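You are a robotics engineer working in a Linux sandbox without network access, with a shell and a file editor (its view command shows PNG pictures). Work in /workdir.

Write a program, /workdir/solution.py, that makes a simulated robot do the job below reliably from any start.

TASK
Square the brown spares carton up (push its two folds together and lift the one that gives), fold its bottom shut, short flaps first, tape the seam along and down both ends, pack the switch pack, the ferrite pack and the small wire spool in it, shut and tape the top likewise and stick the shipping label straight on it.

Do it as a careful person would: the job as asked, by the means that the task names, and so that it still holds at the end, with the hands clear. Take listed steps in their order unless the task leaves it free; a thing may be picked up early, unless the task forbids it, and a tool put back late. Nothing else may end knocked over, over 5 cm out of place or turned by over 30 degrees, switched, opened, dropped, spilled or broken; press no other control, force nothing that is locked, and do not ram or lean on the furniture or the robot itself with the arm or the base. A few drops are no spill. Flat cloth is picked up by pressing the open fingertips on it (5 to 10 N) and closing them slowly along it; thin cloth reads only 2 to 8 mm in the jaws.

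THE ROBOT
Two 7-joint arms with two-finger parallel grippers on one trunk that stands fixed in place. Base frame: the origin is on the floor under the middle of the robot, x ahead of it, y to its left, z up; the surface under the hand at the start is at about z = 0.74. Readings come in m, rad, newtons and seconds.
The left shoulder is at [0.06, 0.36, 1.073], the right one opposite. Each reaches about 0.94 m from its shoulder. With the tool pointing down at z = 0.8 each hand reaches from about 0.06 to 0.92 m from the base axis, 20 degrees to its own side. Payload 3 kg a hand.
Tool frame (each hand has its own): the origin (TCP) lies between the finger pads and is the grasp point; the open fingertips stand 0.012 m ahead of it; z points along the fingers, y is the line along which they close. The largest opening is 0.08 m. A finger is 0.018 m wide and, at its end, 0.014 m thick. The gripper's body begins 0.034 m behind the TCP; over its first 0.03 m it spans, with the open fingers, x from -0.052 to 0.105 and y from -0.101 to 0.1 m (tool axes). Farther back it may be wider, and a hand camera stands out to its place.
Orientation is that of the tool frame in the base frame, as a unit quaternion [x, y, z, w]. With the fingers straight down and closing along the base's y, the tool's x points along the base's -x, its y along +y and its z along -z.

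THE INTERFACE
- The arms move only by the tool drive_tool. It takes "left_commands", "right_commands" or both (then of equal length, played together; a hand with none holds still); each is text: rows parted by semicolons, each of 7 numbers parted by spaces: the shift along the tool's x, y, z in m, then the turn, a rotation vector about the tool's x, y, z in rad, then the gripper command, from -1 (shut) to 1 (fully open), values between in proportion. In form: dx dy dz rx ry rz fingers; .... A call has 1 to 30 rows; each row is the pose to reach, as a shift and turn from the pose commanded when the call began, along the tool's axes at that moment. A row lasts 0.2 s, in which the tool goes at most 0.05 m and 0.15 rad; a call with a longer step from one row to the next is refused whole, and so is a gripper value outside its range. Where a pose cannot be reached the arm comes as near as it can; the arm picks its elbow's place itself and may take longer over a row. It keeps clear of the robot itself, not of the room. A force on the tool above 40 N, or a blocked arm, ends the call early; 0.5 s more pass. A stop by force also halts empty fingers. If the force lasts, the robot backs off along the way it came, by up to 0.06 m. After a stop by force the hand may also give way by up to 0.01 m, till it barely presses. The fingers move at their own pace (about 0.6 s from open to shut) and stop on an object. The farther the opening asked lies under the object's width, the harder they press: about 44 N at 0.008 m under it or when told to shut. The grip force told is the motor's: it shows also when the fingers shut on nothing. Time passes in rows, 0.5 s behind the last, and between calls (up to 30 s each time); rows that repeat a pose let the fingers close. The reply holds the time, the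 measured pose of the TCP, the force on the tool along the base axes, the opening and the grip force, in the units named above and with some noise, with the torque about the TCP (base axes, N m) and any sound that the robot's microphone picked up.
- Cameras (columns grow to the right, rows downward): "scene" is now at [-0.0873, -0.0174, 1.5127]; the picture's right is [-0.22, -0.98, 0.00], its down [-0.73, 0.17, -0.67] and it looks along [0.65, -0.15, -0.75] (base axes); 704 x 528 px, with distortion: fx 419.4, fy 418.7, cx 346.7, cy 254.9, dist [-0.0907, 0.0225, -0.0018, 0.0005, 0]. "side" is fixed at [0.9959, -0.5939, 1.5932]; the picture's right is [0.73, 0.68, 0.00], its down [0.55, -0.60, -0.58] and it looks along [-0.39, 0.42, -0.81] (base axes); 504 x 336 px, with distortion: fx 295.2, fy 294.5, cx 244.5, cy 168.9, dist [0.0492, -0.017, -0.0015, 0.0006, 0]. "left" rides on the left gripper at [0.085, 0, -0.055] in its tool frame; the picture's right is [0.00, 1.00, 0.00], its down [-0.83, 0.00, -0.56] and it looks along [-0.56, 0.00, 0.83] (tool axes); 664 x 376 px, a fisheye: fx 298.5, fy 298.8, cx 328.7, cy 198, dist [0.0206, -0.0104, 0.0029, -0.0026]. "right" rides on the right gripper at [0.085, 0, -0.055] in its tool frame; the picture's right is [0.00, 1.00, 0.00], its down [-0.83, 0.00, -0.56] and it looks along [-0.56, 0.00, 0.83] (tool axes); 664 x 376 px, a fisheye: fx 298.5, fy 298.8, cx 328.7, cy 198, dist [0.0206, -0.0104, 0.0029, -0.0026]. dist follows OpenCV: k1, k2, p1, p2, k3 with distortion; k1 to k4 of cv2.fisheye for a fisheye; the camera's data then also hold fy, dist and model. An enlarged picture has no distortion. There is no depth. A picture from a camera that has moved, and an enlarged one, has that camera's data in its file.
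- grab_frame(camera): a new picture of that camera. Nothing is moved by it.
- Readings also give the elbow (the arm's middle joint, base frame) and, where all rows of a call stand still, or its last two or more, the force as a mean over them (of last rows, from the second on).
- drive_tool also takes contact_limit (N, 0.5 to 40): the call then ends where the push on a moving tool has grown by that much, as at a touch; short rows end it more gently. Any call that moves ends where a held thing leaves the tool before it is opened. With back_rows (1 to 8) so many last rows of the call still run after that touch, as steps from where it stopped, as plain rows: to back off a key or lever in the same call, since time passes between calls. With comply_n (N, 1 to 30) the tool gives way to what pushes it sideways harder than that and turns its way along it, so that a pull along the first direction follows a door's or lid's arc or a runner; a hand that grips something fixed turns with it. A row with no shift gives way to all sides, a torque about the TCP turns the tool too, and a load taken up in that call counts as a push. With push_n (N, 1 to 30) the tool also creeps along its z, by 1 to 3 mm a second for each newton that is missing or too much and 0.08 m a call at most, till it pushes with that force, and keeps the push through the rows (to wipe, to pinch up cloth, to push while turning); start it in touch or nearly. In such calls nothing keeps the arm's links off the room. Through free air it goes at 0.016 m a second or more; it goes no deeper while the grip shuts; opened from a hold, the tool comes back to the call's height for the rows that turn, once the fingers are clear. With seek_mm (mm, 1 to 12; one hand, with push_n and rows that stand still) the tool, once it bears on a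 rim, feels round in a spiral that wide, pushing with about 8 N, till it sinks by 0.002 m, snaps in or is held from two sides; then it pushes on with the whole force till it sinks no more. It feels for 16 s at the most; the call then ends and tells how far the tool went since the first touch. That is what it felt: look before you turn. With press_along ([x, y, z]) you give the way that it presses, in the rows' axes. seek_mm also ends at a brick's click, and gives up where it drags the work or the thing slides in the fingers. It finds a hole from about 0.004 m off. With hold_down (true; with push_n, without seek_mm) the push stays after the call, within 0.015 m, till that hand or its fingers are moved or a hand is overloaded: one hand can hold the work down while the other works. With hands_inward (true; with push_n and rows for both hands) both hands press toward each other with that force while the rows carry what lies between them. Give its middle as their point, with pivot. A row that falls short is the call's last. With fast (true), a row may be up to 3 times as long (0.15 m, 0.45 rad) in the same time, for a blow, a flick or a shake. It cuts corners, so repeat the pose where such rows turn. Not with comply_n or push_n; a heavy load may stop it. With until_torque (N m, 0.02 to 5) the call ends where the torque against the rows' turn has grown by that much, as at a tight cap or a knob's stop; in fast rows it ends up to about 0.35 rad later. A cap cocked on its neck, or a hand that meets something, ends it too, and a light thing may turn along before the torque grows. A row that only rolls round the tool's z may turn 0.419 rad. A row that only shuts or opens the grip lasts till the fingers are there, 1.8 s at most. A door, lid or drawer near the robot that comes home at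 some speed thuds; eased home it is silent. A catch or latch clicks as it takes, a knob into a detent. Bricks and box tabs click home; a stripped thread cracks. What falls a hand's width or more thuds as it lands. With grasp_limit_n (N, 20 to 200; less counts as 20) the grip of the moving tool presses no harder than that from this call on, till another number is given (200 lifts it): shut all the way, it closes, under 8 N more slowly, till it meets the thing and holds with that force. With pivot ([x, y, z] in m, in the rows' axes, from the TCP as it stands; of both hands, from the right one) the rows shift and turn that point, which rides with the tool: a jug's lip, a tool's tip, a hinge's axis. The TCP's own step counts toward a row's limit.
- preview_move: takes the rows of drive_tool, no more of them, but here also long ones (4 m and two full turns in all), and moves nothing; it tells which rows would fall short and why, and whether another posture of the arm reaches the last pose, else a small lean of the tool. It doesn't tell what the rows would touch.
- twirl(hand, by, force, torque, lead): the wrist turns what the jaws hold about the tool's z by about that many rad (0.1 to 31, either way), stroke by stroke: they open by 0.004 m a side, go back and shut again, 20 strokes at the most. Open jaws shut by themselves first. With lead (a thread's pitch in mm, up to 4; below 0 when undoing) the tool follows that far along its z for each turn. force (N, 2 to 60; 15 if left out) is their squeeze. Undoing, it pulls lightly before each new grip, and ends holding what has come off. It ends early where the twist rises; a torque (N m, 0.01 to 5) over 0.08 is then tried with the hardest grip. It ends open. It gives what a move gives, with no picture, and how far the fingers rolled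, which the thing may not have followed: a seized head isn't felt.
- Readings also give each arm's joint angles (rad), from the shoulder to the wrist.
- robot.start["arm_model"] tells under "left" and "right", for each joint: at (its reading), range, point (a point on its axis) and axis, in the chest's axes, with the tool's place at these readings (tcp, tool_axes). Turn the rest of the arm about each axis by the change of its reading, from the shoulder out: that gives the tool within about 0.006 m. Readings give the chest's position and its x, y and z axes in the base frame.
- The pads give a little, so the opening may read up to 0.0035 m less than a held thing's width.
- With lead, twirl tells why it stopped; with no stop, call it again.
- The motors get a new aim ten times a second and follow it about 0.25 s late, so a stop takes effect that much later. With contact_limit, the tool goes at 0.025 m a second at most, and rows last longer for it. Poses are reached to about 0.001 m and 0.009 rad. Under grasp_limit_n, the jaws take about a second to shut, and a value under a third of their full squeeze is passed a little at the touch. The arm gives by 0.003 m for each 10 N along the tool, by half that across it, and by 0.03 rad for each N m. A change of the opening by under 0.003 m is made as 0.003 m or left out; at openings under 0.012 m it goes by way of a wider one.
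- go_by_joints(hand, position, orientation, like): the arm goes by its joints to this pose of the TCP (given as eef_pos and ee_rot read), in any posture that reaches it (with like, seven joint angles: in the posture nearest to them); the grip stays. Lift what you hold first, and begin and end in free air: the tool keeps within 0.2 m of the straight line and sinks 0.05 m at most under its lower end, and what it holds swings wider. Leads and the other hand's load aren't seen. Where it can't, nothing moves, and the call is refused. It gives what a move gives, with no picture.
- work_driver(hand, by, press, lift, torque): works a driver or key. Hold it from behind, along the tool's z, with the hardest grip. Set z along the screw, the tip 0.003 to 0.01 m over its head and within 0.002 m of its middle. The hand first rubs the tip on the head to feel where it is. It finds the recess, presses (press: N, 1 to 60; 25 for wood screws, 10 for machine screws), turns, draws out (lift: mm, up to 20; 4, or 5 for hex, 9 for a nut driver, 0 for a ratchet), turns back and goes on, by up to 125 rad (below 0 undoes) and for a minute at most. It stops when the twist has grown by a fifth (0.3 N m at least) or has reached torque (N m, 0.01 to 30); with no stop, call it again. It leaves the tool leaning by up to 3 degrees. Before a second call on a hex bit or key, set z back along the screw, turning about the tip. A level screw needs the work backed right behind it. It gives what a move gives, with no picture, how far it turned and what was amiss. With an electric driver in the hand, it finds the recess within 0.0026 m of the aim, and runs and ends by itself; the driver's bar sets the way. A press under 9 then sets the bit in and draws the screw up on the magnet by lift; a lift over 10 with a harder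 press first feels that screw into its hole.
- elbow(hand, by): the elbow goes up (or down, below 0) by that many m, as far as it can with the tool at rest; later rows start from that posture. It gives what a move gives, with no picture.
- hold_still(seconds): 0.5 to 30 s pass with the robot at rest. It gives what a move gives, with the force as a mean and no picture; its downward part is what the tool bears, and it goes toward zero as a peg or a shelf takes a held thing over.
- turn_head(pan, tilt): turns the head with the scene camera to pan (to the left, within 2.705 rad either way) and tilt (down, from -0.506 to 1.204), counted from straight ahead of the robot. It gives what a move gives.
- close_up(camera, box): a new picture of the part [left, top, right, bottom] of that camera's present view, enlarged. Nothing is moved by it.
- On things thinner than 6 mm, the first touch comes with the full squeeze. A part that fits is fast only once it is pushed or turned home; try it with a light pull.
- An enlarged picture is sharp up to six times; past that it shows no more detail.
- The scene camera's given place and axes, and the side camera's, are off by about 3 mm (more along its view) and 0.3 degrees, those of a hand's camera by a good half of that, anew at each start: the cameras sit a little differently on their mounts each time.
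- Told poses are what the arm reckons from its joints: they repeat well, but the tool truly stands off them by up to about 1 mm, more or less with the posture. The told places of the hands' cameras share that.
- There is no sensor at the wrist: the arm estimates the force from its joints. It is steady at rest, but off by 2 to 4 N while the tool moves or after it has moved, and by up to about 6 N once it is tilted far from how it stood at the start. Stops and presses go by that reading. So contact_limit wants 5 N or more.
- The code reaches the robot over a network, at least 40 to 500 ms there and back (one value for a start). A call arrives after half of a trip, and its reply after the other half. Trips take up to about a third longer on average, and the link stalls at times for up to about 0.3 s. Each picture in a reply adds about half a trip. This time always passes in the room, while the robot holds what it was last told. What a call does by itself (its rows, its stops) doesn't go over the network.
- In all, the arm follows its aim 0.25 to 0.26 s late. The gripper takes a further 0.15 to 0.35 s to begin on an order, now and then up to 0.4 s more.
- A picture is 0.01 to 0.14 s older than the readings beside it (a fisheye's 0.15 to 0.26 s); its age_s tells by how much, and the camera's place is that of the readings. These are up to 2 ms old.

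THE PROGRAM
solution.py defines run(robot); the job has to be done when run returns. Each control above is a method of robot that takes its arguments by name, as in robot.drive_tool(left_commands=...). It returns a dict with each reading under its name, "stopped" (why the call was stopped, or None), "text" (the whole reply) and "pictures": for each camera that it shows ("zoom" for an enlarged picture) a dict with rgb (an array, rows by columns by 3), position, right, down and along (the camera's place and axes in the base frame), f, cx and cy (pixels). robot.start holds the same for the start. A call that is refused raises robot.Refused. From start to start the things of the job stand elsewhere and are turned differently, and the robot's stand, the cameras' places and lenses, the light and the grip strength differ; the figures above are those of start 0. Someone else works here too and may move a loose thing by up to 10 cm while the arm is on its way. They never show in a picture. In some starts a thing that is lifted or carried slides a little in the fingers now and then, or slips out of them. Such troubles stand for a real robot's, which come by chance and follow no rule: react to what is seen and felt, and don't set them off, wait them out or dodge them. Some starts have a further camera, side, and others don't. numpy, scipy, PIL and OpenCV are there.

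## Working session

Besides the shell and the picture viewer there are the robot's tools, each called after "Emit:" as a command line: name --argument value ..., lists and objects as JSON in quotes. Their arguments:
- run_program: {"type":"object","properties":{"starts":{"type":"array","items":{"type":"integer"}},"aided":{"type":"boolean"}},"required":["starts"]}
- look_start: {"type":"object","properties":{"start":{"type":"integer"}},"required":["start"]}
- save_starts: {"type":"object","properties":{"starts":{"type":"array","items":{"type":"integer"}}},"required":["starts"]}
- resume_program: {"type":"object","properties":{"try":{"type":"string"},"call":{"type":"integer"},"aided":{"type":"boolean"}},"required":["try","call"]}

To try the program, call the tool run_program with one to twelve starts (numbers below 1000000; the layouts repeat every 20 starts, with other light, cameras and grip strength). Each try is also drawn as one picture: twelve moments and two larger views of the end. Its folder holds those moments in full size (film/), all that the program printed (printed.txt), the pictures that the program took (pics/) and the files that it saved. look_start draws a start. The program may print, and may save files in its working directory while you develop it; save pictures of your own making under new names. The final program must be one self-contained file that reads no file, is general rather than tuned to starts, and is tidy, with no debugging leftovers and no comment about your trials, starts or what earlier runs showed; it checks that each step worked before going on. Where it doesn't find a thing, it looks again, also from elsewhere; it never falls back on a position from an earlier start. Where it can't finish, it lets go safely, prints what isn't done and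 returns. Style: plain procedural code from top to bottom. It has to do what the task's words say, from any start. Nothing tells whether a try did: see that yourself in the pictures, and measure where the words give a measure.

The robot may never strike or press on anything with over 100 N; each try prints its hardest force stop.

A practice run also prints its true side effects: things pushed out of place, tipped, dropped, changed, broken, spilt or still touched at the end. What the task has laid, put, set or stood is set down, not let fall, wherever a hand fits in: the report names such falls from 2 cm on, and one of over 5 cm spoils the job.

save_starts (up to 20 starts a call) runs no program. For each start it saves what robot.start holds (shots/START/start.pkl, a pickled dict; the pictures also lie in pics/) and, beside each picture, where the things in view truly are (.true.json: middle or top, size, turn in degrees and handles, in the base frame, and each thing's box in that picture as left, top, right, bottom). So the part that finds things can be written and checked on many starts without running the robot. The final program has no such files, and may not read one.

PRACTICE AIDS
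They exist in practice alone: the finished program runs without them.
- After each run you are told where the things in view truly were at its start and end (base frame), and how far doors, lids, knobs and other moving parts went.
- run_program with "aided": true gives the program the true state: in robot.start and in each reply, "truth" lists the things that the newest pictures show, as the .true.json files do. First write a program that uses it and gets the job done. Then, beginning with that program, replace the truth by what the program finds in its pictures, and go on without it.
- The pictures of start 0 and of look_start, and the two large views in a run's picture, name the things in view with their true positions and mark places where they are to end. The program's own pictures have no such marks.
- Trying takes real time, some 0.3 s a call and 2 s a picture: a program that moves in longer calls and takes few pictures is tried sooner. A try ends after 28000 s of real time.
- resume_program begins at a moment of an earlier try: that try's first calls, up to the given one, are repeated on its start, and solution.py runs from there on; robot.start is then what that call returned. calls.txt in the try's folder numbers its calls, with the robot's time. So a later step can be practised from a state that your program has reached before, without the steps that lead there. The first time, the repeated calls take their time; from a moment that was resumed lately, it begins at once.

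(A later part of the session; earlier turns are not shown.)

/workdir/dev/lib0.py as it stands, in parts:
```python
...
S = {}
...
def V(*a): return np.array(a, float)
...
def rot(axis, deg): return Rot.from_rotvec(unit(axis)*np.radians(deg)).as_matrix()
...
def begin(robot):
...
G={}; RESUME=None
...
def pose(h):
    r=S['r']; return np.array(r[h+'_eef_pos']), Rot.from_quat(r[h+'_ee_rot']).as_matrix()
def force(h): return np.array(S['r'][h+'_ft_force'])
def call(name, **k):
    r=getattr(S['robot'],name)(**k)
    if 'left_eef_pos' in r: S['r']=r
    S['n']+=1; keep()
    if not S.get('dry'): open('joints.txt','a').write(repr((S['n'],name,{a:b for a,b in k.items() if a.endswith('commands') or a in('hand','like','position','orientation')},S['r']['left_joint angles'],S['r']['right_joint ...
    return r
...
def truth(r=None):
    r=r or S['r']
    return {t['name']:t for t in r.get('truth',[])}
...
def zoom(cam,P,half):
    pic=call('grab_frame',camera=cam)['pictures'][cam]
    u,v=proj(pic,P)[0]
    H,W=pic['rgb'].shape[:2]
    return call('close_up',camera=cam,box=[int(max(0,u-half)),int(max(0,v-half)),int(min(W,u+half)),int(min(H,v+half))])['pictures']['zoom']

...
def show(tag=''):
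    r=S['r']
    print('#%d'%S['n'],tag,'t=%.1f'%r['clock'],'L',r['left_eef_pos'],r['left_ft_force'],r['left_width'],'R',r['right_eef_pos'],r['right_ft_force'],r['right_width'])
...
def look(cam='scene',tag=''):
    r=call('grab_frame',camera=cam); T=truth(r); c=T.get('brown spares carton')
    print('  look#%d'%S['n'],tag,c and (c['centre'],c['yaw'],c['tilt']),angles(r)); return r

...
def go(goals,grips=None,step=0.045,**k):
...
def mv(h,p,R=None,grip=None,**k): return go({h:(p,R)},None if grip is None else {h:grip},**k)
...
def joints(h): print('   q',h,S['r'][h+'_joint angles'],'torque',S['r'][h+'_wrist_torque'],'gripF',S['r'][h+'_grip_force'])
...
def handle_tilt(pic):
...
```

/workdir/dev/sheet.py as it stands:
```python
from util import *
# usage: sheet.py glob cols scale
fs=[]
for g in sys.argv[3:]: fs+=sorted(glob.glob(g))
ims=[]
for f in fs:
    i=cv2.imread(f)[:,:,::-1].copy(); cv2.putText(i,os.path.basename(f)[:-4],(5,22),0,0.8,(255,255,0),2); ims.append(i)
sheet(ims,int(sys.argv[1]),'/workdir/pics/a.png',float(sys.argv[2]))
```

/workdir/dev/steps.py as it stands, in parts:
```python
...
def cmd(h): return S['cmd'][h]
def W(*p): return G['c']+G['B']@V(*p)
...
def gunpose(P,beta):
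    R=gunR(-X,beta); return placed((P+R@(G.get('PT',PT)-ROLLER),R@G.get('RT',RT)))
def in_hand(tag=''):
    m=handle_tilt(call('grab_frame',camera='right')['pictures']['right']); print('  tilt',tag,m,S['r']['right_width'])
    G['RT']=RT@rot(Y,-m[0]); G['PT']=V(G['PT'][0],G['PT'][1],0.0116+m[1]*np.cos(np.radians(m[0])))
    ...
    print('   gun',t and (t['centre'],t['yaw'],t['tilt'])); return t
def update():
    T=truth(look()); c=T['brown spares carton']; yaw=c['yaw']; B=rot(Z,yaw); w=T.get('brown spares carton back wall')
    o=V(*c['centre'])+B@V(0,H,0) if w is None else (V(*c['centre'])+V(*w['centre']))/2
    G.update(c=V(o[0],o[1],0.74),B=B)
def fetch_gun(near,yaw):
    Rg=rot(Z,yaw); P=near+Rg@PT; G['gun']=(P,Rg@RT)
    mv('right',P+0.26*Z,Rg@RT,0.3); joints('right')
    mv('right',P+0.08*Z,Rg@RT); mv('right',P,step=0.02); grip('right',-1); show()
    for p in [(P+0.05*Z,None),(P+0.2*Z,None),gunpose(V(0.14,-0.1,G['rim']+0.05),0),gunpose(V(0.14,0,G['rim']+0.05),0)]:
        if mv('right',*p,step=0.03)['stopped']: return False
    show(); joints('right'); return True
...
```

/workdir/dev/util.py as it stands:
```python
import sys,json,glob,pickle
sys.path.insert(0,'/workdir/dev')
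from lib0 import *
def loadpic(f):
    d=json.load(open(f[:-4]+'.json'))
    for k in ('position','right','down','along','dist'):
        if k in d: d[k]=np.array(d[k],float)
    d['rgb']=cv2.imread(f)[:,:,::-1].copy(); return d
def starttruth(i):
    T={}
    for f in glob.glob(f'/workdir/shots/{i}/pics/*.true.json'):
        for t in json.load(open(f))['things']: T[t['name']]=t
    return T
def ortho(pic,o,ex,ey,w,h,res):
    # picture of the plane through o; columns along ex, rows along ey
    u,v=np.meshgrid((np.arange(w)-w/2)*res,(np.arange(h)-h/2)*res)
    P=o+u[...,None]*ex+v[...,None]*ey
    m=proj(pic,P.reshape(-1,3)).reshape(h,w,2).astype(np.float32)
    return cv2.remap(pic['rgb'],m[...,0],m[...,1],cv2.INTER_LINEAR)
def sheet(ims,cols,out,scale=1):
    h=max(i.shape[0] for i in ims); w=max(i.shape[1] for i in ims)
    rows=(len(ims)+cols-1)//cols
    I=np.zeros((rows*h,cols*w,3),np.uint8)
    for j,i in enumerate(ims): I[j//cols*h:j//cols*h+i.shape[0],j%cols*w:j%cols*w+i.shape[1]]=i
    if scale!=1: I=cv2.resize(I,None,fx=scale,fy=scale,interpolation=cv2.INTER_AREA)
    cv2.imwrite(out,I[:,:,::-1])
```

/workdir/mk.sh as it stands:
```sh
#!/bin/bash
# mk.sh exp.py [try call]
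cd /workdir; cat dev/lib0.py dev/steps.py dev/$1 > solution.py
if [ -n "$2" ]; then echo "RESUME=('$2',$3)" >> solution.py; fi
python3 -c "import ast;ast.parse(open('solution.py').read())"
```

View /workdir/pics/a.png

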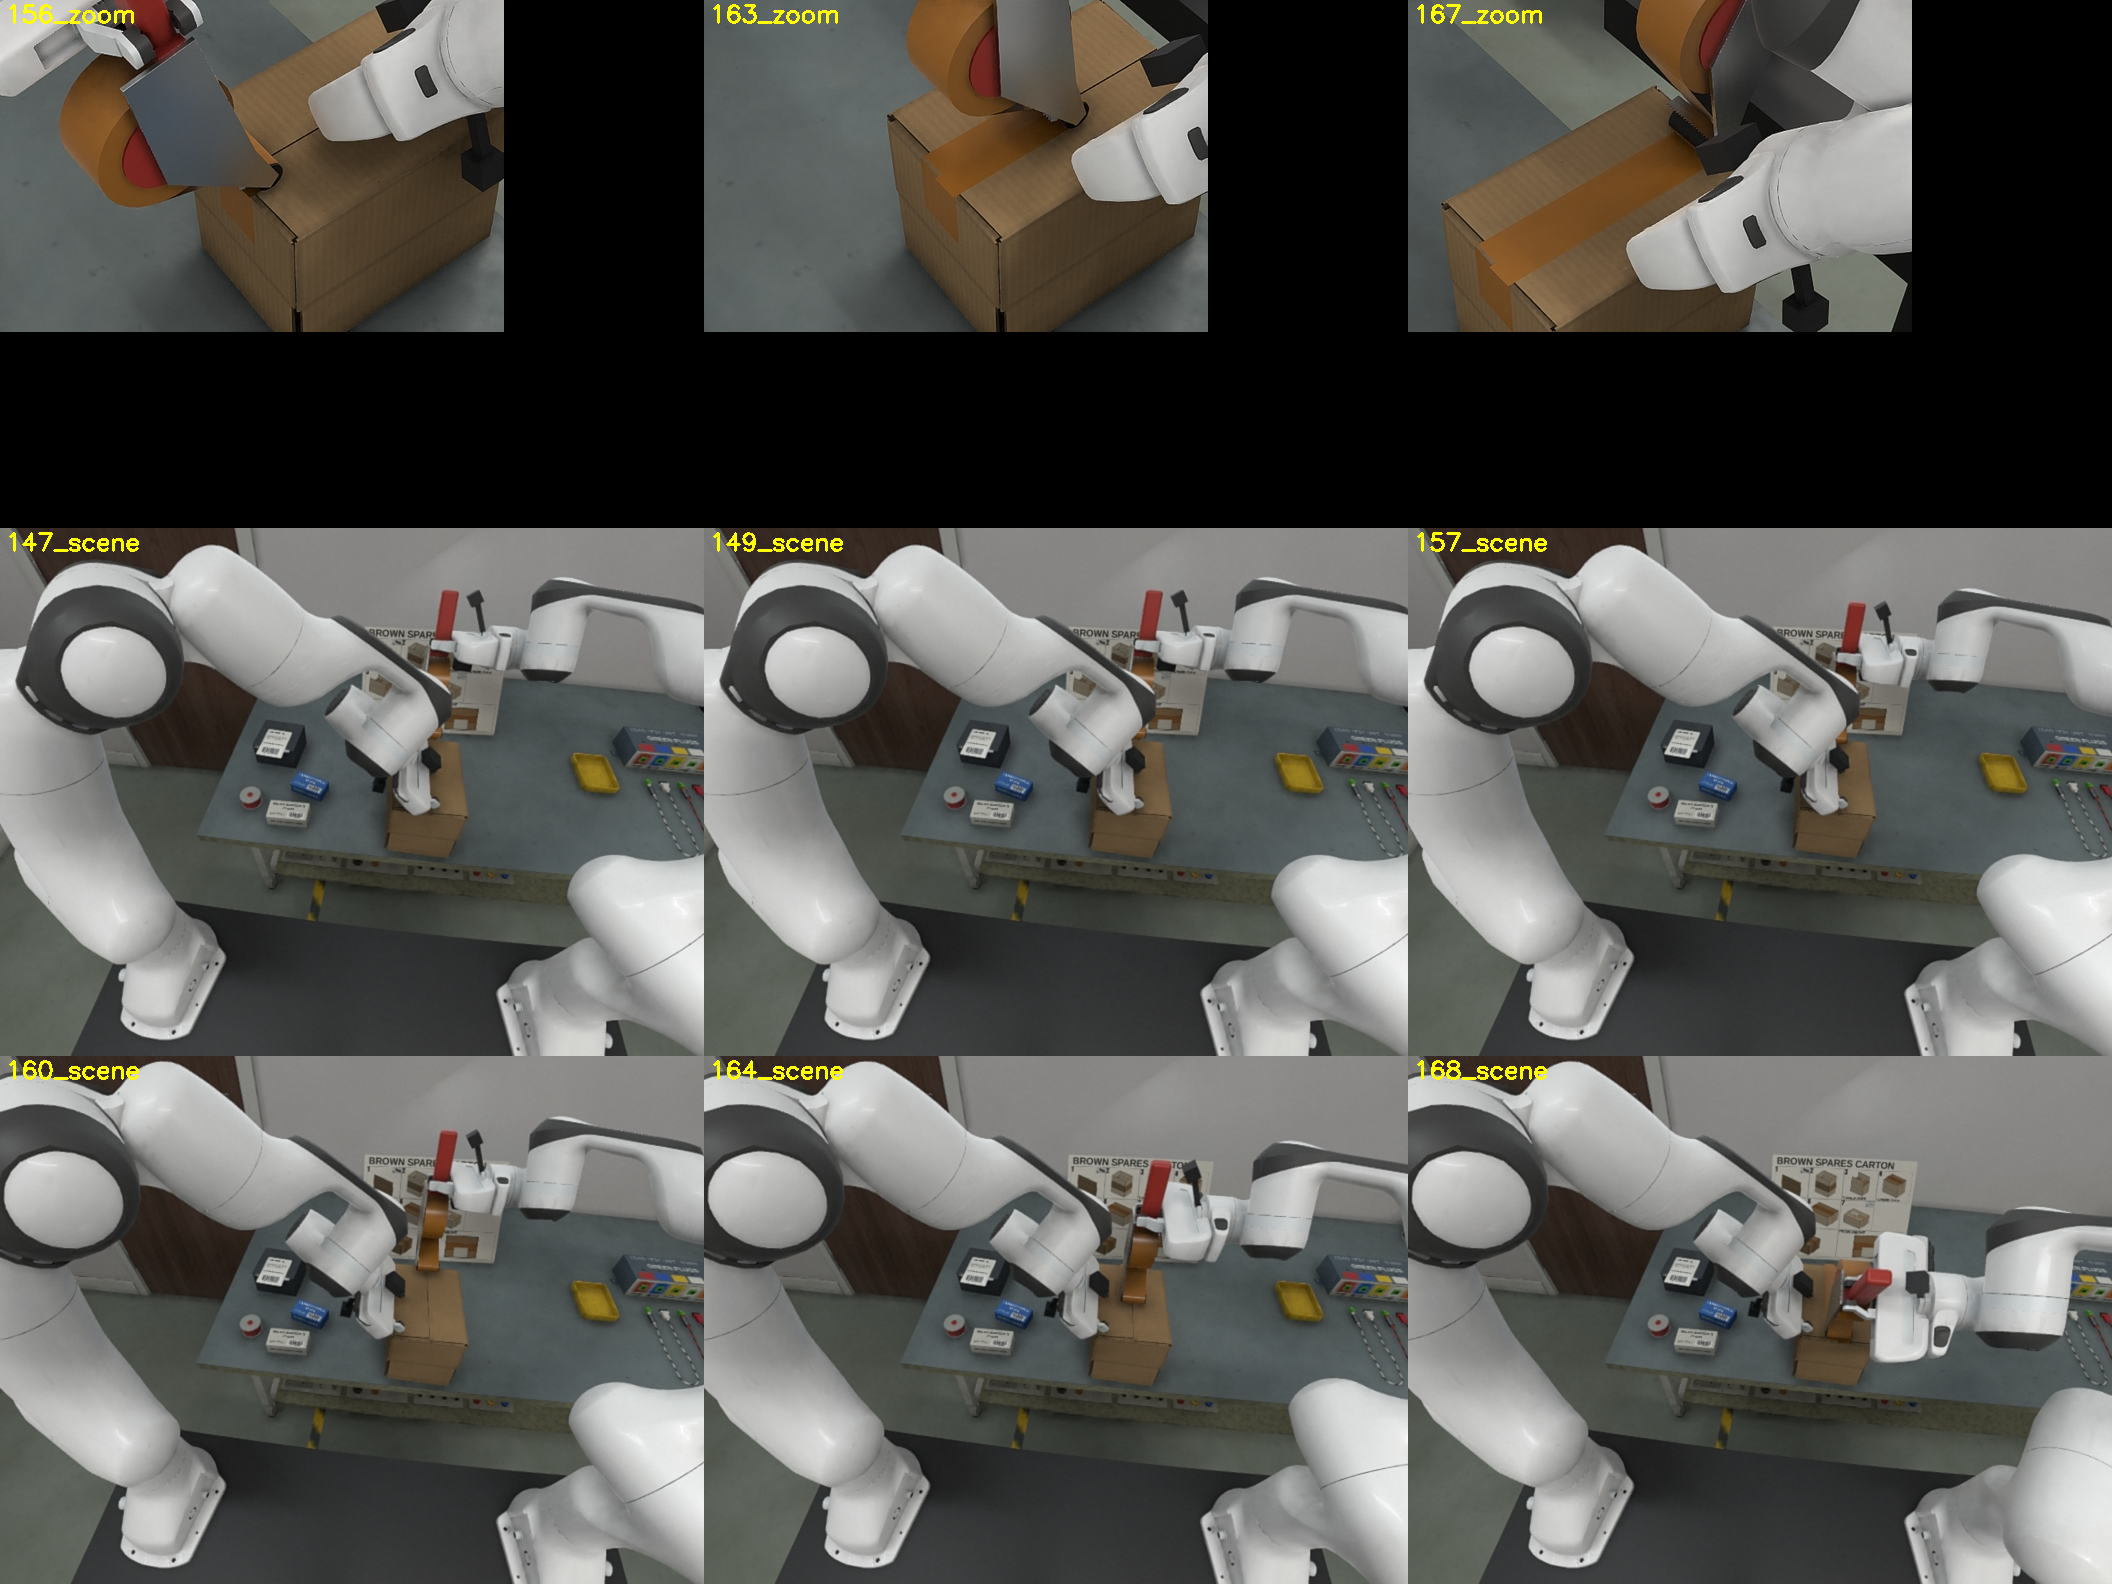

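```bash
cd /workdir
cat > dev/e30.py <<'E'
def run(robot):
    begin(robot); rim=G['rim']
    top=rim+0.00175+0.012; d=V(0.11,0,0)
    go({h:(cmd(h)[0]+d,None) for h in HANDS},step=0.015); update(); show()
    mv('right',*gunpose(V(-0.095,0,top-0.003),30),step=0.008); show()
    xw=L+0.00175+0.012; b=60
    go({'right':[gunpose(V(-0.11,0,top-0.003),40),gunpose(V(-xw-0.002,0,top+0.002),50),gunpose(V(-xw-0.006,0,rim),b),gunpose(V(-xw-0.004,0,rim-0.012),b)]},step=0.008); show(); joints('right')
    f0=force('right'); zoom('scene',W(-L,0,rim),60)
    for d in (0.002,0,-0.002,-0.004,-0.006,-0.008):
        mv('right',*gunpose(V(-xw-d,0,rim-0.012),b),step=0.005); show(d)
        if force('right')[0]-f0[0]<-5: break
    mv('right',*gunpose(V(-xw-d,0,rim-0.05),b),step=0.008); show(); zoom('scene',W(-L,0,rim),60); look()
    for b in (50,44,40,36,32,28):
        mv('right',*gunpose(V(-xw-d,0,rim-0.05),b),step=0.008); show(b)
    zoom('scene',W(-L,0,rim),60); look()
    mv('right',*gunpose(V(-xw-0.03,0,rim-0.05),b),step=0.008); show(); zoom('scene',W(-L,0,rim),60); in_hand()
E
./mk.sh e30.py 045_start16 136
```

```text
(no output)
```

Emit:
resume_program --try "045_start16" --call 136 --aided true

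```text
start 16: the program crashed; ended at 220 s after 2 calls; force stops 0; side effects: spares carton back bottom is still touched; spares gun is still touched; picture: runs/046_start16/film.png
truly, at the start (base frame, m): brown spares carton middle [0.479, -0.062, 0.742], turned -93.0 degrees; switch pack middle [0.417, 0.214, 0.757], turned -89.0 degrees; brown spares carton inside top [0.44, -0.06, 0.818], turned -93.0 degrees; ferrite pack middle [0.513, 0.177, 0.756], turned -108.0 degrees; small wire spool middle [0.454, 0.323, 0.756], turned 88.0 degrees; shipping label middle [0.605, 0.289, 0.815], turned -95.0 degrees; label feeder middle [0.638, 0.286, 0.777], turned -95.0 degrees; carton leaflet middle [0.88, -0.137, 0.873], turned -86.0 degrees; brown spares carton front top flap middle [0.563, -0.066, 0.742], turned to 0.0 degrees (shut 90.0, open 0.0); brown spares carton left top flap middle [0.561, -0.031, 0.748], turned to 0.0 degrees (shut 90.0, open 0.0); brown spares carton back top flap middle [0.555, -0.216, 0.751], turned to 0.0 degrees (shut 90.0, open 0.0); brown spares carton left wall middle [0.481, -0.027, 0.748], turned to 2.0 degrees (shut 90.0, open 0.0); brown spares carton back wall middle [0.472, -0.211, 0.751], turned to 178.0 degrees (shut 90.0, open 0.0); brown spares carton left bottom flap middle [0.401, -0.022, 0.748], turned to 0.0 degrees (shut 90.0, open 0.0); brown spares carton front bottom flap middle [0.396, -0.057, 0.742], turned to 0.0 degrees (shut 90.0, open 0.0); brown spares carton back bottom flap middle [0.388, -0.207, 0.751], turned to 0.0 degrees (shut 90.0, open 0.0)
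truly, at the end (base frame, m): switch pack middle [0.417, 0.214, 0.757], turned -89.0 degrees; brown spares carton inside top [0.569, -0.111, 0.901], turned 0.0 degrees; ferrite pack middle [0.513, 0.177, 0.756], turned -108.0 degrees; small wire spool middle [0.454, 0.323, 0.756], turned 88.0 degrees; shipping label middle [0.605, 0.289, 0.815], turned -95.0 degrees; brown spares carton back bottom flap middle [0.575, -0.072, 0.907], turned to 90.3 degrees (shut 90.0, open 0.0); red tape gun middle [0.452, -0.11, 1.068], turned 0.0 degrees; brown spares carton left bottom flap middle [0.498, -0.113, 0.903], turned to 90.0 degrees (shut 90.0, open 0.0); brown spares carton back wall middle [0.575, -0.034, 0.861], turned to 92.5 degrees (shut 90.0, open 0.0); brown spares carton left wall middle [0.46, -0.111, 0.861], turned to 87.5 degrees (shut 90.0, open 0.0); brown spares carton front bottom flap middle [0.569, -0.15, 0.907], turned to 90.3 degrees (shut 90.0, open 0.0); brown spares carton right bottom flap middle [0.646, -0.109, 0.903], turned to 90.0 degrees (shut 90.0, open 0.0); brown spares carton back top flap middle [0.575, -0.034, 0.778], turned to -0.2 degrees (shut 90.0, open 0.0); brown spares carton left top flap middle [0.459, -0.111, 0.782], turned to -1.3 degrees (shut 90.0, open 0.0); brown spares carton right wall middle [0.684, -0.11, 0.861], turned to 87.5 degrees (shut 90.0, open 0.0); brown spares carton right top flap middle [0.683, -0.11, 0.782], turned to 0.7 degrees (shut 90.0, open 0.0)
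truly, parts that move: brown spares carton front top flap turns from 90 (shut) to 0 (open) degrees: 0 at the start, 0 to 0 on the way, 0 at the end; brown spares carton left top flap turns from 90 (shut) to 0 (open) degrees: 0 at the start, -1.3 to 0 on the way, -1.3 at the end; brown spares carton back top flap turns from 90 (shut) to 0 (open) degrees: 0 at the start, -0.3 to 0 on the way, -0.2 at the end; brown spares carton left wall turns from 90 (shut) to 0 (open) degrees: 2 at the start, 2 to 87.5 on the way, 87.5 at the end; brown spares carton back wall turns from 90 (shut) to 0 (open) degrees: 178 at the start, 92.5 to 178 on the way, 92.5 at the end; brown spares carton left bottom flap turns from 90 (shut) to 0 (open) degrees: 0 at the start, 0 to 90 on the way, 90 at the end; brown spares carton front bottom flap turns from 90 (shut) to 0 (open) degrees: 0 at the start, 0 to 90.3 on the way, 90.3 at the end; brown spares carton back bottom flap turns from 90 (shut) to 0 (open) degrees: 0 at the start, 0 to 90.3 on the way, 90.3 at the end
   >> ['heard: rip']
  look#138  None bb=90 bt=-0 bw=92 fb=90 lb=90 lt=-1 lw=88 rb=90 rt=1 rw=88
Traceback (most recent call last):
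  File "solution.py", line 324, in run
    go({h:(cmd(h)[0]+d,None) for h in HANDS},step=0.015); update(); show()
                                                          ~~~~~~^^
  File "solution.py", line 308, in update
    T=truth(look()); c=T['brown spares carton']; yaw=c['yaw']; B=rot(Z,yaw); w=T.get('brown spares carton back wall')
                       ~^^^^^^^^^^^^^^^^^^^^^^^
KeyError: 'brown spares carton'
```

```bash
cd /workdir/dev; python3 sheet.py 2 0.9 "../runs/046_start16/pics/*zoom.png"
```

```text
Traceback (most recent call last):
  File "/workdir/dev/sheet.py", line 8, in <module>
    sheet(ims,int(sys.argv[1]),'/workdir/pics/a.png',float(sys.argv[2]))
    ~~~~~^^^^^^^^^^^^^^^^^^^^^^^^^^^^^^^^^^^^^^^^^^^^^^^^^^^^^^^^^^^^^^^
  File "/workdir/dev/util.py", line 21, in sheet
    h=max(i.shape[0] for i in ims); w=max(i.shape[1] for i in ims)
ValueError: max() iterable argument is empty
```

View /workdir/pics/a.png

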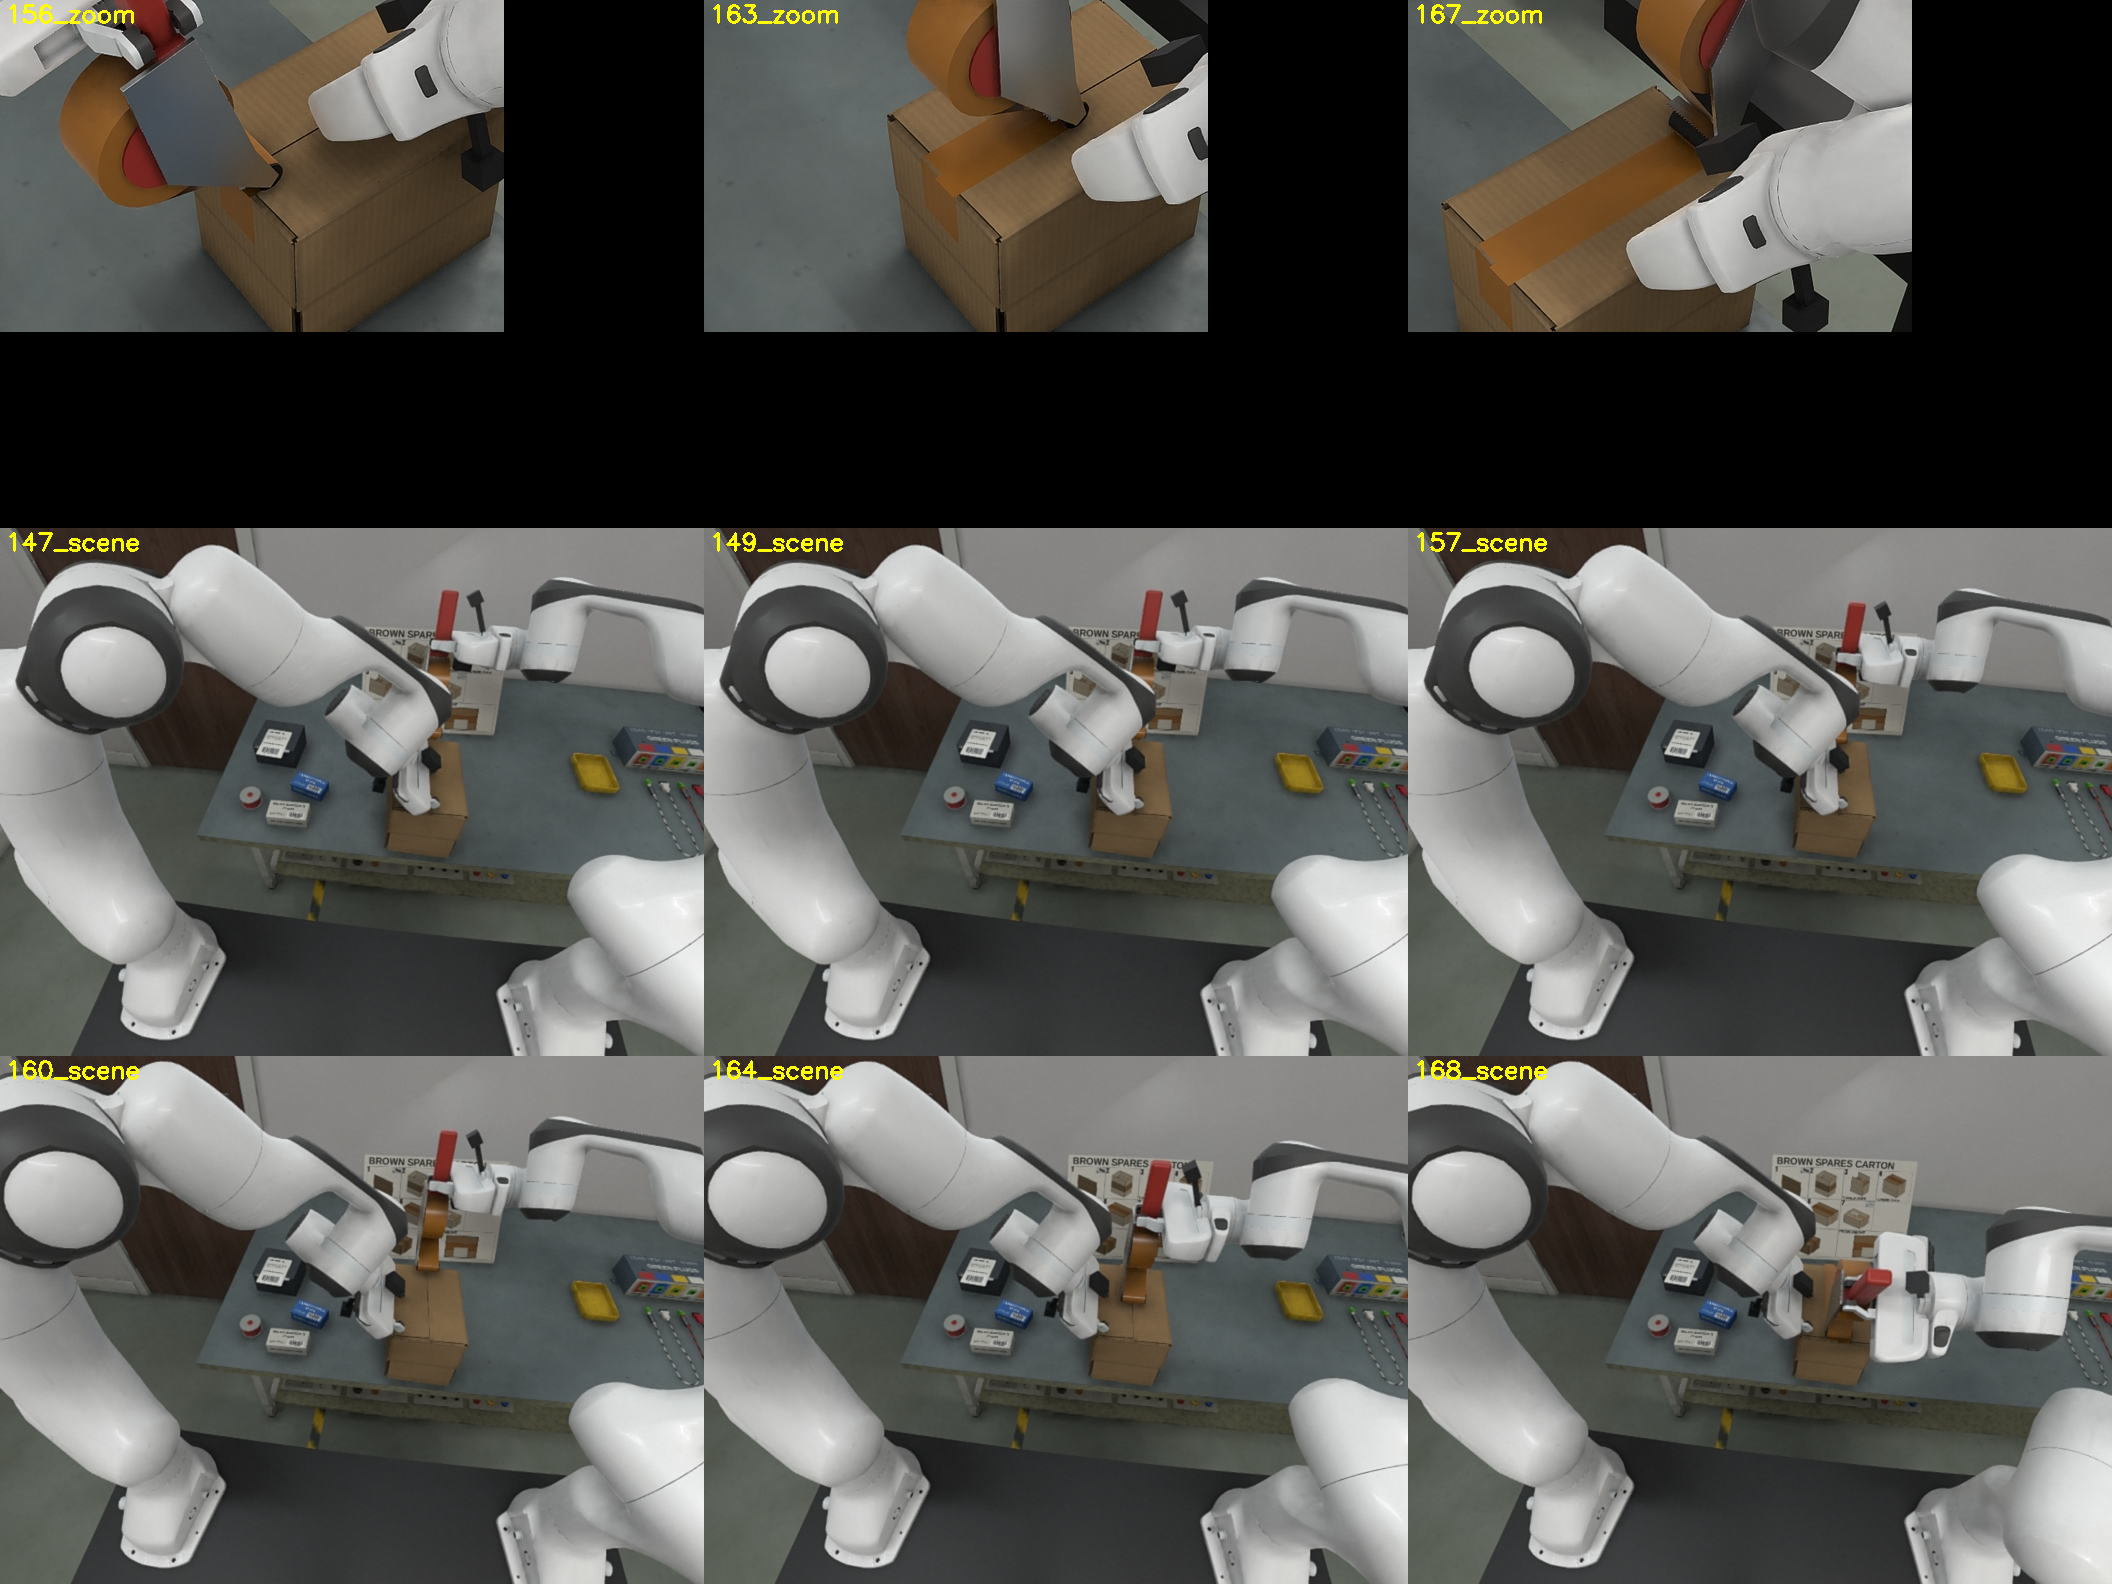

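```bash
cd /workdir; python3 - <<'E'
s=open('dev/steps.py').read()
i=s.index('def update'); j=s.index('def fetch_gun')
s=s[:i]+'''def update():
    T=truth(look()); n='brown spares carton'
    if n+' left wall' not in T or n+' right wall' not in T: T.update(truth(call('grab_frame',camera='side')))
    a,b=sorted([V(*T[n+w]['centre']) for w in (' left wall',' right wall')],key=lambda p:p[0]); o=(a+b)/2
    G.update(c=V(o[0],o[1],0.74),B=rot(Z,np.degrees(np.arctan2(b[1]-a[1],b[0]-a[0]))))
'''+s[j:]
open('dev/steps.py','w').write(s)
E
sed -i 's/    go({h:(cmd(h)\[0\]+d,None) for h in HANDS},step=0.015); update(); show()/    update(); show()/' dev/e30.py; ./mk.sh e30.py 046_start16 138
```

```text
(no output)
```

Emit:
resume_program --try "046_start16" --call 138 --aided true

```text
start 16: the program ran to its end; ended at 246 s after 20 calls; force stops 1, the hardest at 41 N; side effects: spares carton back bottom is still touched; spares gun is still touched; picture: runs/047_start16/film.png
truly, at the start (base frame, m): brown spares carton middle [0.479, -0.062, 0.742], turned -93.0 degrees; switch pack middle [0.417, 0.214, 0.757], turned -89.0 degrees; brown spares carton inside top [0.44, -0.06, 0.818], turned -93.0 degrees; ferrite pack middle [0.513, 0.177, 0.756], turned -108.0 degrees; small wire spool middle [0.454, 0.323, 0.756], turned 88.0 degrees; shipping label middle [0.605, 0.289, 0.815], turned -95.0 degrees; label feeder middle [0.638, 0.286, 0.777], turned -95.0 degrees; carton leaflet middle [0.88, -0.137, 0.873], turned -86.0 degrees; brown spares carton front top flap middle [0.563, -0.066, 0.742], turned to 0.0 degrees (shut 90.0, open 0.0); brown spares carton left top flap middle [0.561, -0.031, 0.748], turned to 0.0 degrees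 (shut 90.0, open 0.0); brown spares carton back top flap middle [0.555, -0.216, 0.751], turned to 0.0 degrees (shut 90.0, open 0.0); brown spares carton left wall middle [0.481, -0.027, 0.748], turned to 2.0 degrees (shut 90.0, open 0.0); brown spares carton back wall middle [0.472, -0.211, 0.751], turned to 178.0 degrees (shut 90.0, open 0.0); brown spares carton left bottom flap middle [0.401, -0.022, 0.748], turned to 0.0 degrees (shut 90.0, open 0.0); brown spares carton front bottom flap middle [0.396, -0.057, 0.742], turned to 0.0 degrees (shut 90.0, open 0.0); brown spares carton back bottom flap middle [0.388, -0.207, 0.751], turned to 0.0 degrees (shut 90.0, open 0.0)
truly, at the end (base frame, m): brown spares carton middle [0.662, -0.109, 0.861], turned 37.0 degrees; switch pack middle [0.417, 0.214, 0.757], turned -89.0 degrees; brown spares carton inside top [0.616, -0.047, 0.901], turned 37.0 degrees; ferrite pack middle [0.513, 0.177, 0.756], turned -108.0 degrees; small wire spool middle [0.454, 0.323, 0.756], turned 88.0 degrees; shipping label middle [0.605, 0.289, 0.815], turned -95.0 degrees; brown spares carton left bottom flap middle [0.56, -0.09, 0.903], turned to 89.9 degrees (shut 90.0, open 0.0); red tape gun middle [0.421, -0.112, 1.016], turned 0.0 degrees; brown spares carton back bottom flap middle [0.598, -0.012, 0.907], turned to 90.2 degrees (shut 90.0, open 0.0); brown spares carton left wall middle [0.529, -0.112, 0.861], turned to 87.5 degrees (shut 90.0, open 0.0); brown spares carton back wall middle [0.575, 0.018, 0.861], turned to 92.5 degrees (shut 90.0, open 0.0); brown spares carton front bottom flap middle [0.639, -0.078, 0.907], turned to 90.2 degrees (shut 90.0, open 0.0); brown spares carton right bottom flap middle [0.677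, 0.0, 0.903], turned to 89.9 degrees (shut 90.0, open 0.0); brown spares carton left top flap middle [0.528, -0.112, 0.782], turned to -1.3 degrees (shut 90.0, open 0.0); brown spares carton back top flap middle [0.575, 0.019, 0.778], turned to -1.1 degrees (shut 90.0, open 0.0); brown spares carton right wall middle [0.708, 0.022, 0.861], turned to 87.5 degrees (shut 90.0, open 0.0)
truly, parts that move: brown spares carton front top flap turns from 90 (shut) to 0 (open) degrees: 0 at the start, 0 to 0 on the way, 0 at the end; brown spares carton left top flap turns from 90 (shut) to 0 (open) degrees: 0 at the start, -1.3 to 0 on the way, -1.3 at the end; brown spares carton back top flap turns from 90 (shut) to 0 (open) degrees: 0 at the start, -8.2 to 0.7 on the way, -1.1 at the end; brown spares carton left wall turns from 90 (shut) to 0 (open) degrees: 2 at the start, 2 to 87.5 on the way, 87.5 at the end; brown spares carton back wall turns from 90 (shut) to 0 (open) degrees: 178 at the start, 92.5 to 178 on the way, 92.5 at the end; brown spares carton left bottom flap turns from 90 (shut) to 0 (open) degrees: 0 at the start, 0 to 90 on the way, 89.9 at the end; brown spares carton front bottom flap turns from 90 (shut) to 0 (open) degrees: 0 at the start, 0 to 90.3 on the way, 90.2 at the end; brown spares carton back bottom flap turns from 90 (shut) to 0 (open) degrees: 0 at the start, 0 to 90.3 on the way, 90.2 at the end
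  look#139  ([0.569, -0.188, 0.861], 0.0, 90) bb=90 bt=-0 bw=92 fb=90 lb=90 lt=-1 lw=88 rb=90 rw=88
#139  t=219.9 L [0.5279, -0.0454, 0.9237] [-6.3, 3.9, 10.4] 0.08 R [0.4127, -0.0969, 1.0993] [0.8, -0.9, 1.1] 0.022
#140  t=221.7 L [0.5279, -0.0456, 0.9237] [-5.2, 1.9, 10.1] 0.08 R [0.4118, -0.0984, 1.099] [2.0, 1.4, 5.9] 0.022
   >> ['right hand out of reach, approached as far as the arm can: row 18 (row 18: joint 4 at its end (1 is at the shoulder); short by 0.008 m and 0.035 rad)', 'heard: rip']
#141  t=226.0 L [0.5294, -0.0446, 0.9237] [-2.1, 2.7, 9.7] 0.08 R [0.304, -0.0985, 1.0434] [1.4, 0.4, -0.7] 0.022
   q right [-1.943, 0.813, 2.197, 3.033, 1.576, 0.813, -0.463] torque [-0.45, 0.45, 0.2] gripF 26.3
   >> ['heard: rip']
#144 0.002 t=228.9 L [0.5296, -0.0447, 0.9237] [-1.0, 2.7, 9.3] 0.08 R [0.2991, -0.0987, 1.0192] [-1.5, 0.6, 2.3] 0.022
#145 0 t=230.2 L [0.5297, -0.0447, 0.9237] [-0.7, 2.9, 9.4] 0.08 R [0.2994, -0.0988, 1.0194] [-2.4, 1.4, 2.9] 0.022
#146 -0.002 t=231.6 L [0.5305, -0.0446, 0.9237] [1.1, 2.2, 9.4] 0.08 R [0.3006, -0.0985, 1.0199] [-2.5, 0.4, 2.6] 0.022
#147 -0.004 t=232.9 L [0.531, -0.0443, 0.9237] [3.1, 1.6, 9.1] 0.08 R [0.3022, -0.0988, 1.0205] [-7.0, 0.2, 5.1] 0.022
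#148  t=235.0 L [0.533, -0.0425, 0.9239] [7.9, 2.7, 8.2] 0.079 R [0.3002, -0.0985, 0.9846] [-12.4, -1.3, 13.8] 0.0251
  look#151  ([0.608, -0.163, 0.861], 13.0, 90) bb=90 bt=-0 bw=92 fb=90 lb=90 lt=-1 lw=88 rb=90 rw=88
#152 50 t=238.2 L [0.5329, -0.0427, 0.9239] [8.3, 2.0, 8.3] 0.0787 R [0.3246, -0.0987, 1.0082] [-12.3, -0.9, 12.5] 0.026
#153 44 t=239.9 L [0.5326, -0.0429, 0.9239] [7.1, 2.2, 9.1] 0.0787 R [0.3415, -0.0982, 1.0208] [-7.9, -1.6, 15.1] 0.0264
#154 40 t=241.4 L [0.5321, -0.0439, 0.9237] [7.9, 0.0, 8.3] 0.079 R [0.3511, -0.0977, 1.0299] [-15.9, -1.8, 21.8] 0.0267
#155 36 t=243.0 L [0.5318, -0.0442, 0.9236] [7.7, -1.0, 8.2] 0.079 R [0.3636, -0.098, 1.0373] [-16.6, -1.7, 26.1] 0.0267
#156 32 t=244.5 L [0.5311, -0.045, 0.9234] [6.7, -0.9, 7.8] 0.0794 R [0.3764, -0.0993, 1.0446] [-17.6, -4.3, 33.2] 0.027
   >> ['stopped in row 3 (right hand): the force on the tool passed its limit at 41 N (the readings are from after the stop); the commanded pose is now the measured one']
#157 STOP t=245.8 L [0.532, -0.0444, 0.9238] [1.7, 2.9, 2.9] 0.08 R [0.3828, -0.0978, 1.0466] [2.3, 0.5, -2.0] 0.0236
  look#158  ([0.662, -0.109, 0.861], 37.0, 90) bb=90 bt=-1 bw=92 fb=90 lb=90 lt=-1 lw=88 rb=90 rw=88
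```

```bash
cd /workdir/dev; ls ../runs/047_start16/pics/*.png ../runs/047_start16/film; python3 sheet.py 2 0.9 "../runs/047_start16/pics/*zoom.png"
```

```text
../runs/047_start16/pics/176_scene.png
../runs/047_start16/pics/177_scene.png
../runs/047_start16/pics/180_scene.png
../runs/047_start16/pics/181_zoom.png
../runs/047_start16/pics/187_scene.png
../runs/047_start16/pics/188_zoom.png
../runs/047_start16/pics/189_scene.png
../runs/047_start16/pics/196_scene.png

../runs/047_start16/film:
00_216s.png
01_220s.png
02_220s.png
03_220s.png
04_226s.png
05_226s.png
06_235s.png
07_235s.png
08_236s.png
09_246s.png
10_246s.png
11_246s.png
```

View /workdir/pics/a.png

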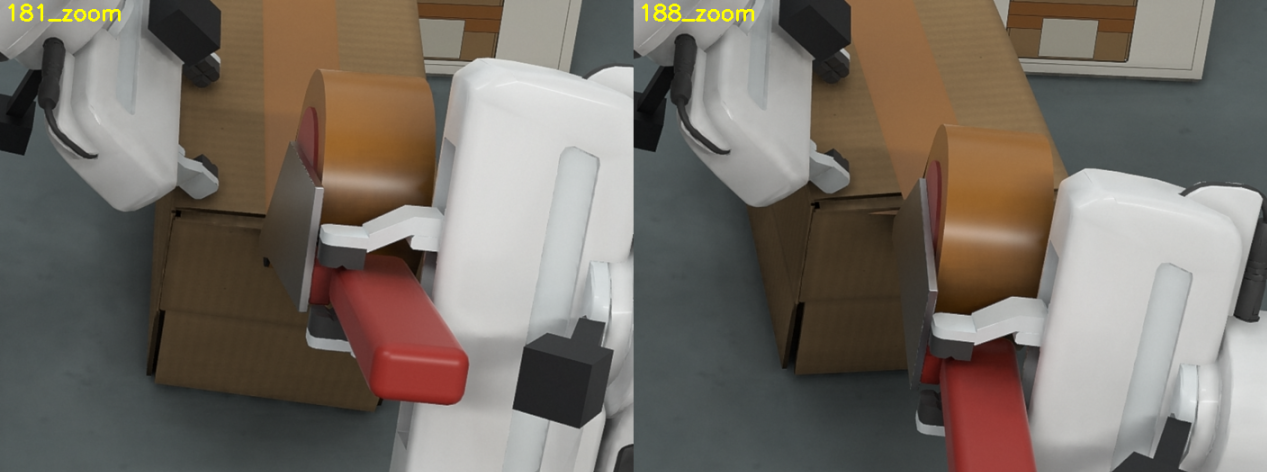

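```bash
cd /workdir/dev; python3 - <<'E'
from util import *
for f in sorted(glob.glob('../runs/047_start16/film/*')): print(f,cv2.imread(f).shape)
print(cv2.imread('../runs/047_start16/film.png').shape)
a=cv2.imread('../runs/047_start16/film.png'); cv2.imwrite('../pics/a.png',cv2.resize(a,None,fx=0.8,fy=0.8,interpolation=cv2.INTER_AREA))
E
```

```text
../runs/047_start16/film/00_216s.png (400, 640, 3)
../runs/047_start16/film/01_220s.png (400, 640, 3)
../runs/047_start16/film/02_220s.png (400, 640, 3)
../runs/047_start16/film/03_220s.png (400, 640, 3)
../runs/047_start16/film/04_226s.png (400, 640, 3)
../runs/047_start16/film/05_226s.png (400, 640, 3)
../runs/047_start16/film/06_235s.png (400, 640, 3)
../runs/047_start16/film/07_235s.png (400, 640, 3)
../runs/047_start16/film/08_236s.png (400, 640, 3)
../runs/047_start16/film/09_246s.png (400, 640, 3)
../runs/047_start16/film/10_246s.png (400, 640, 3)
../runs/047_start16/film/11_246s.png (400, 640, 3)
(1000, 1280, 3)
```

View /workdir/pics/a.png

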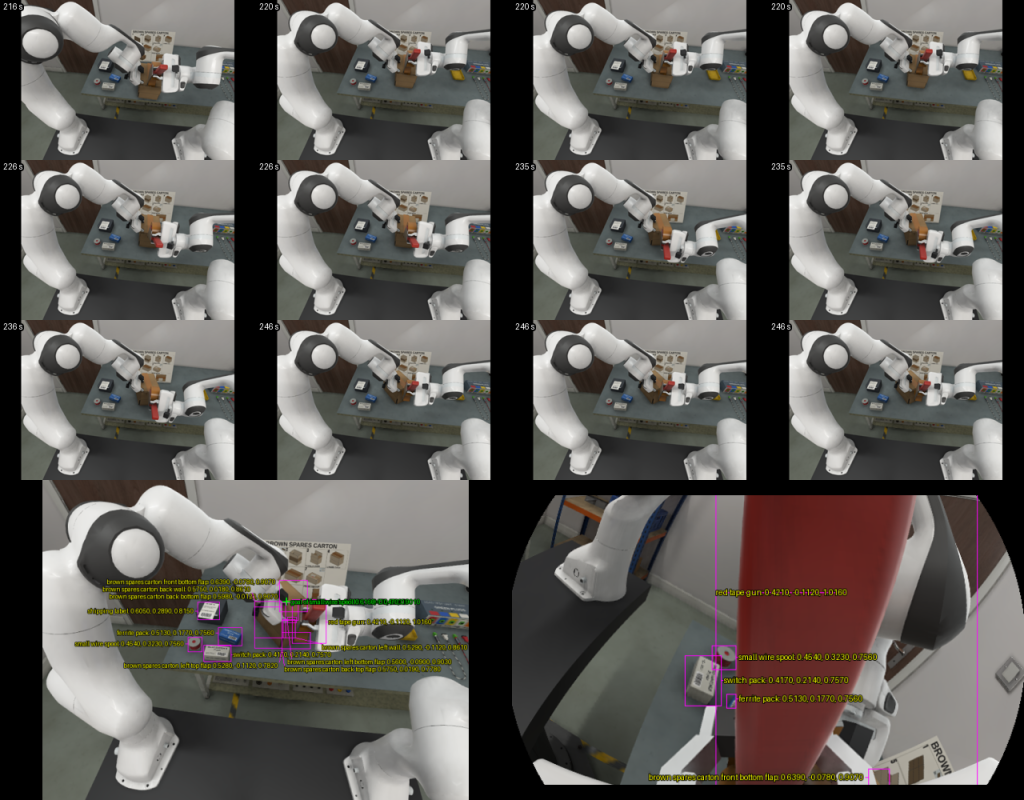

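```bash
cd /workdir
cat > dev/e31.py <<'E'
def gt(tag):
    r=call('grab_frame',camera='right'); t=truth(r).get('red tape gun'); m=handle_tilt(r['pictures']['right'])
    p,R=pose('right'); Rg=R@G['RT'].T; rol=G['B'].T@(p+Rg@(ROLLER-G['PT'])-G['c'])
    print('#%d'%S['n'],tag,'F',force('right'),'w',S['r']['right_width'],'nominal roller',(rol-V(-L-0.00175,0,G['rim'])).round(4),'gun off',t and (V(*t['centre'])-(p-Rg@G['PT'])).round(4),t and t['tilt'],m)
def run(robot):
    begin(robot); rim=G['rim']
    top=rim+0.00175+0.012; d=V(0.06,0,0)
    go({h:(cmd(h)[0]+d,None) for h in HANDS},step=0.015); mv('left',cmd('left')[0]+V(-0.002,0,-0.002),step=0.005); update(); show()
    mv('right',*gunpose(V(-0.095,0,top-0.004),30),step=0.008); gt('top')
    xw=L+0.00175+0.012; b=60
    go({'right':[gunpose(V(-0.11,0,top-0.004),40),gunpose(V(-xw-0.002,0,top+0.002),50),gunpose(V(-xw-0.008,0,rim),b)]},step=0.008); gt('round')
    for z in (-0.01,-0.02,-0.03,-0.04):
        mv('right',*gunpose(V(-xw-0.008,0,rim+z),b),step=0.005); gt(z)
        if force('right')[2]>10: break
    zoom('side',W(-L,0,rim),50); zoom('scene',W(-L,0,rim),50); look()
E
./mk.sh e31.py 047_start16 139
```

```text
(no output)
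```

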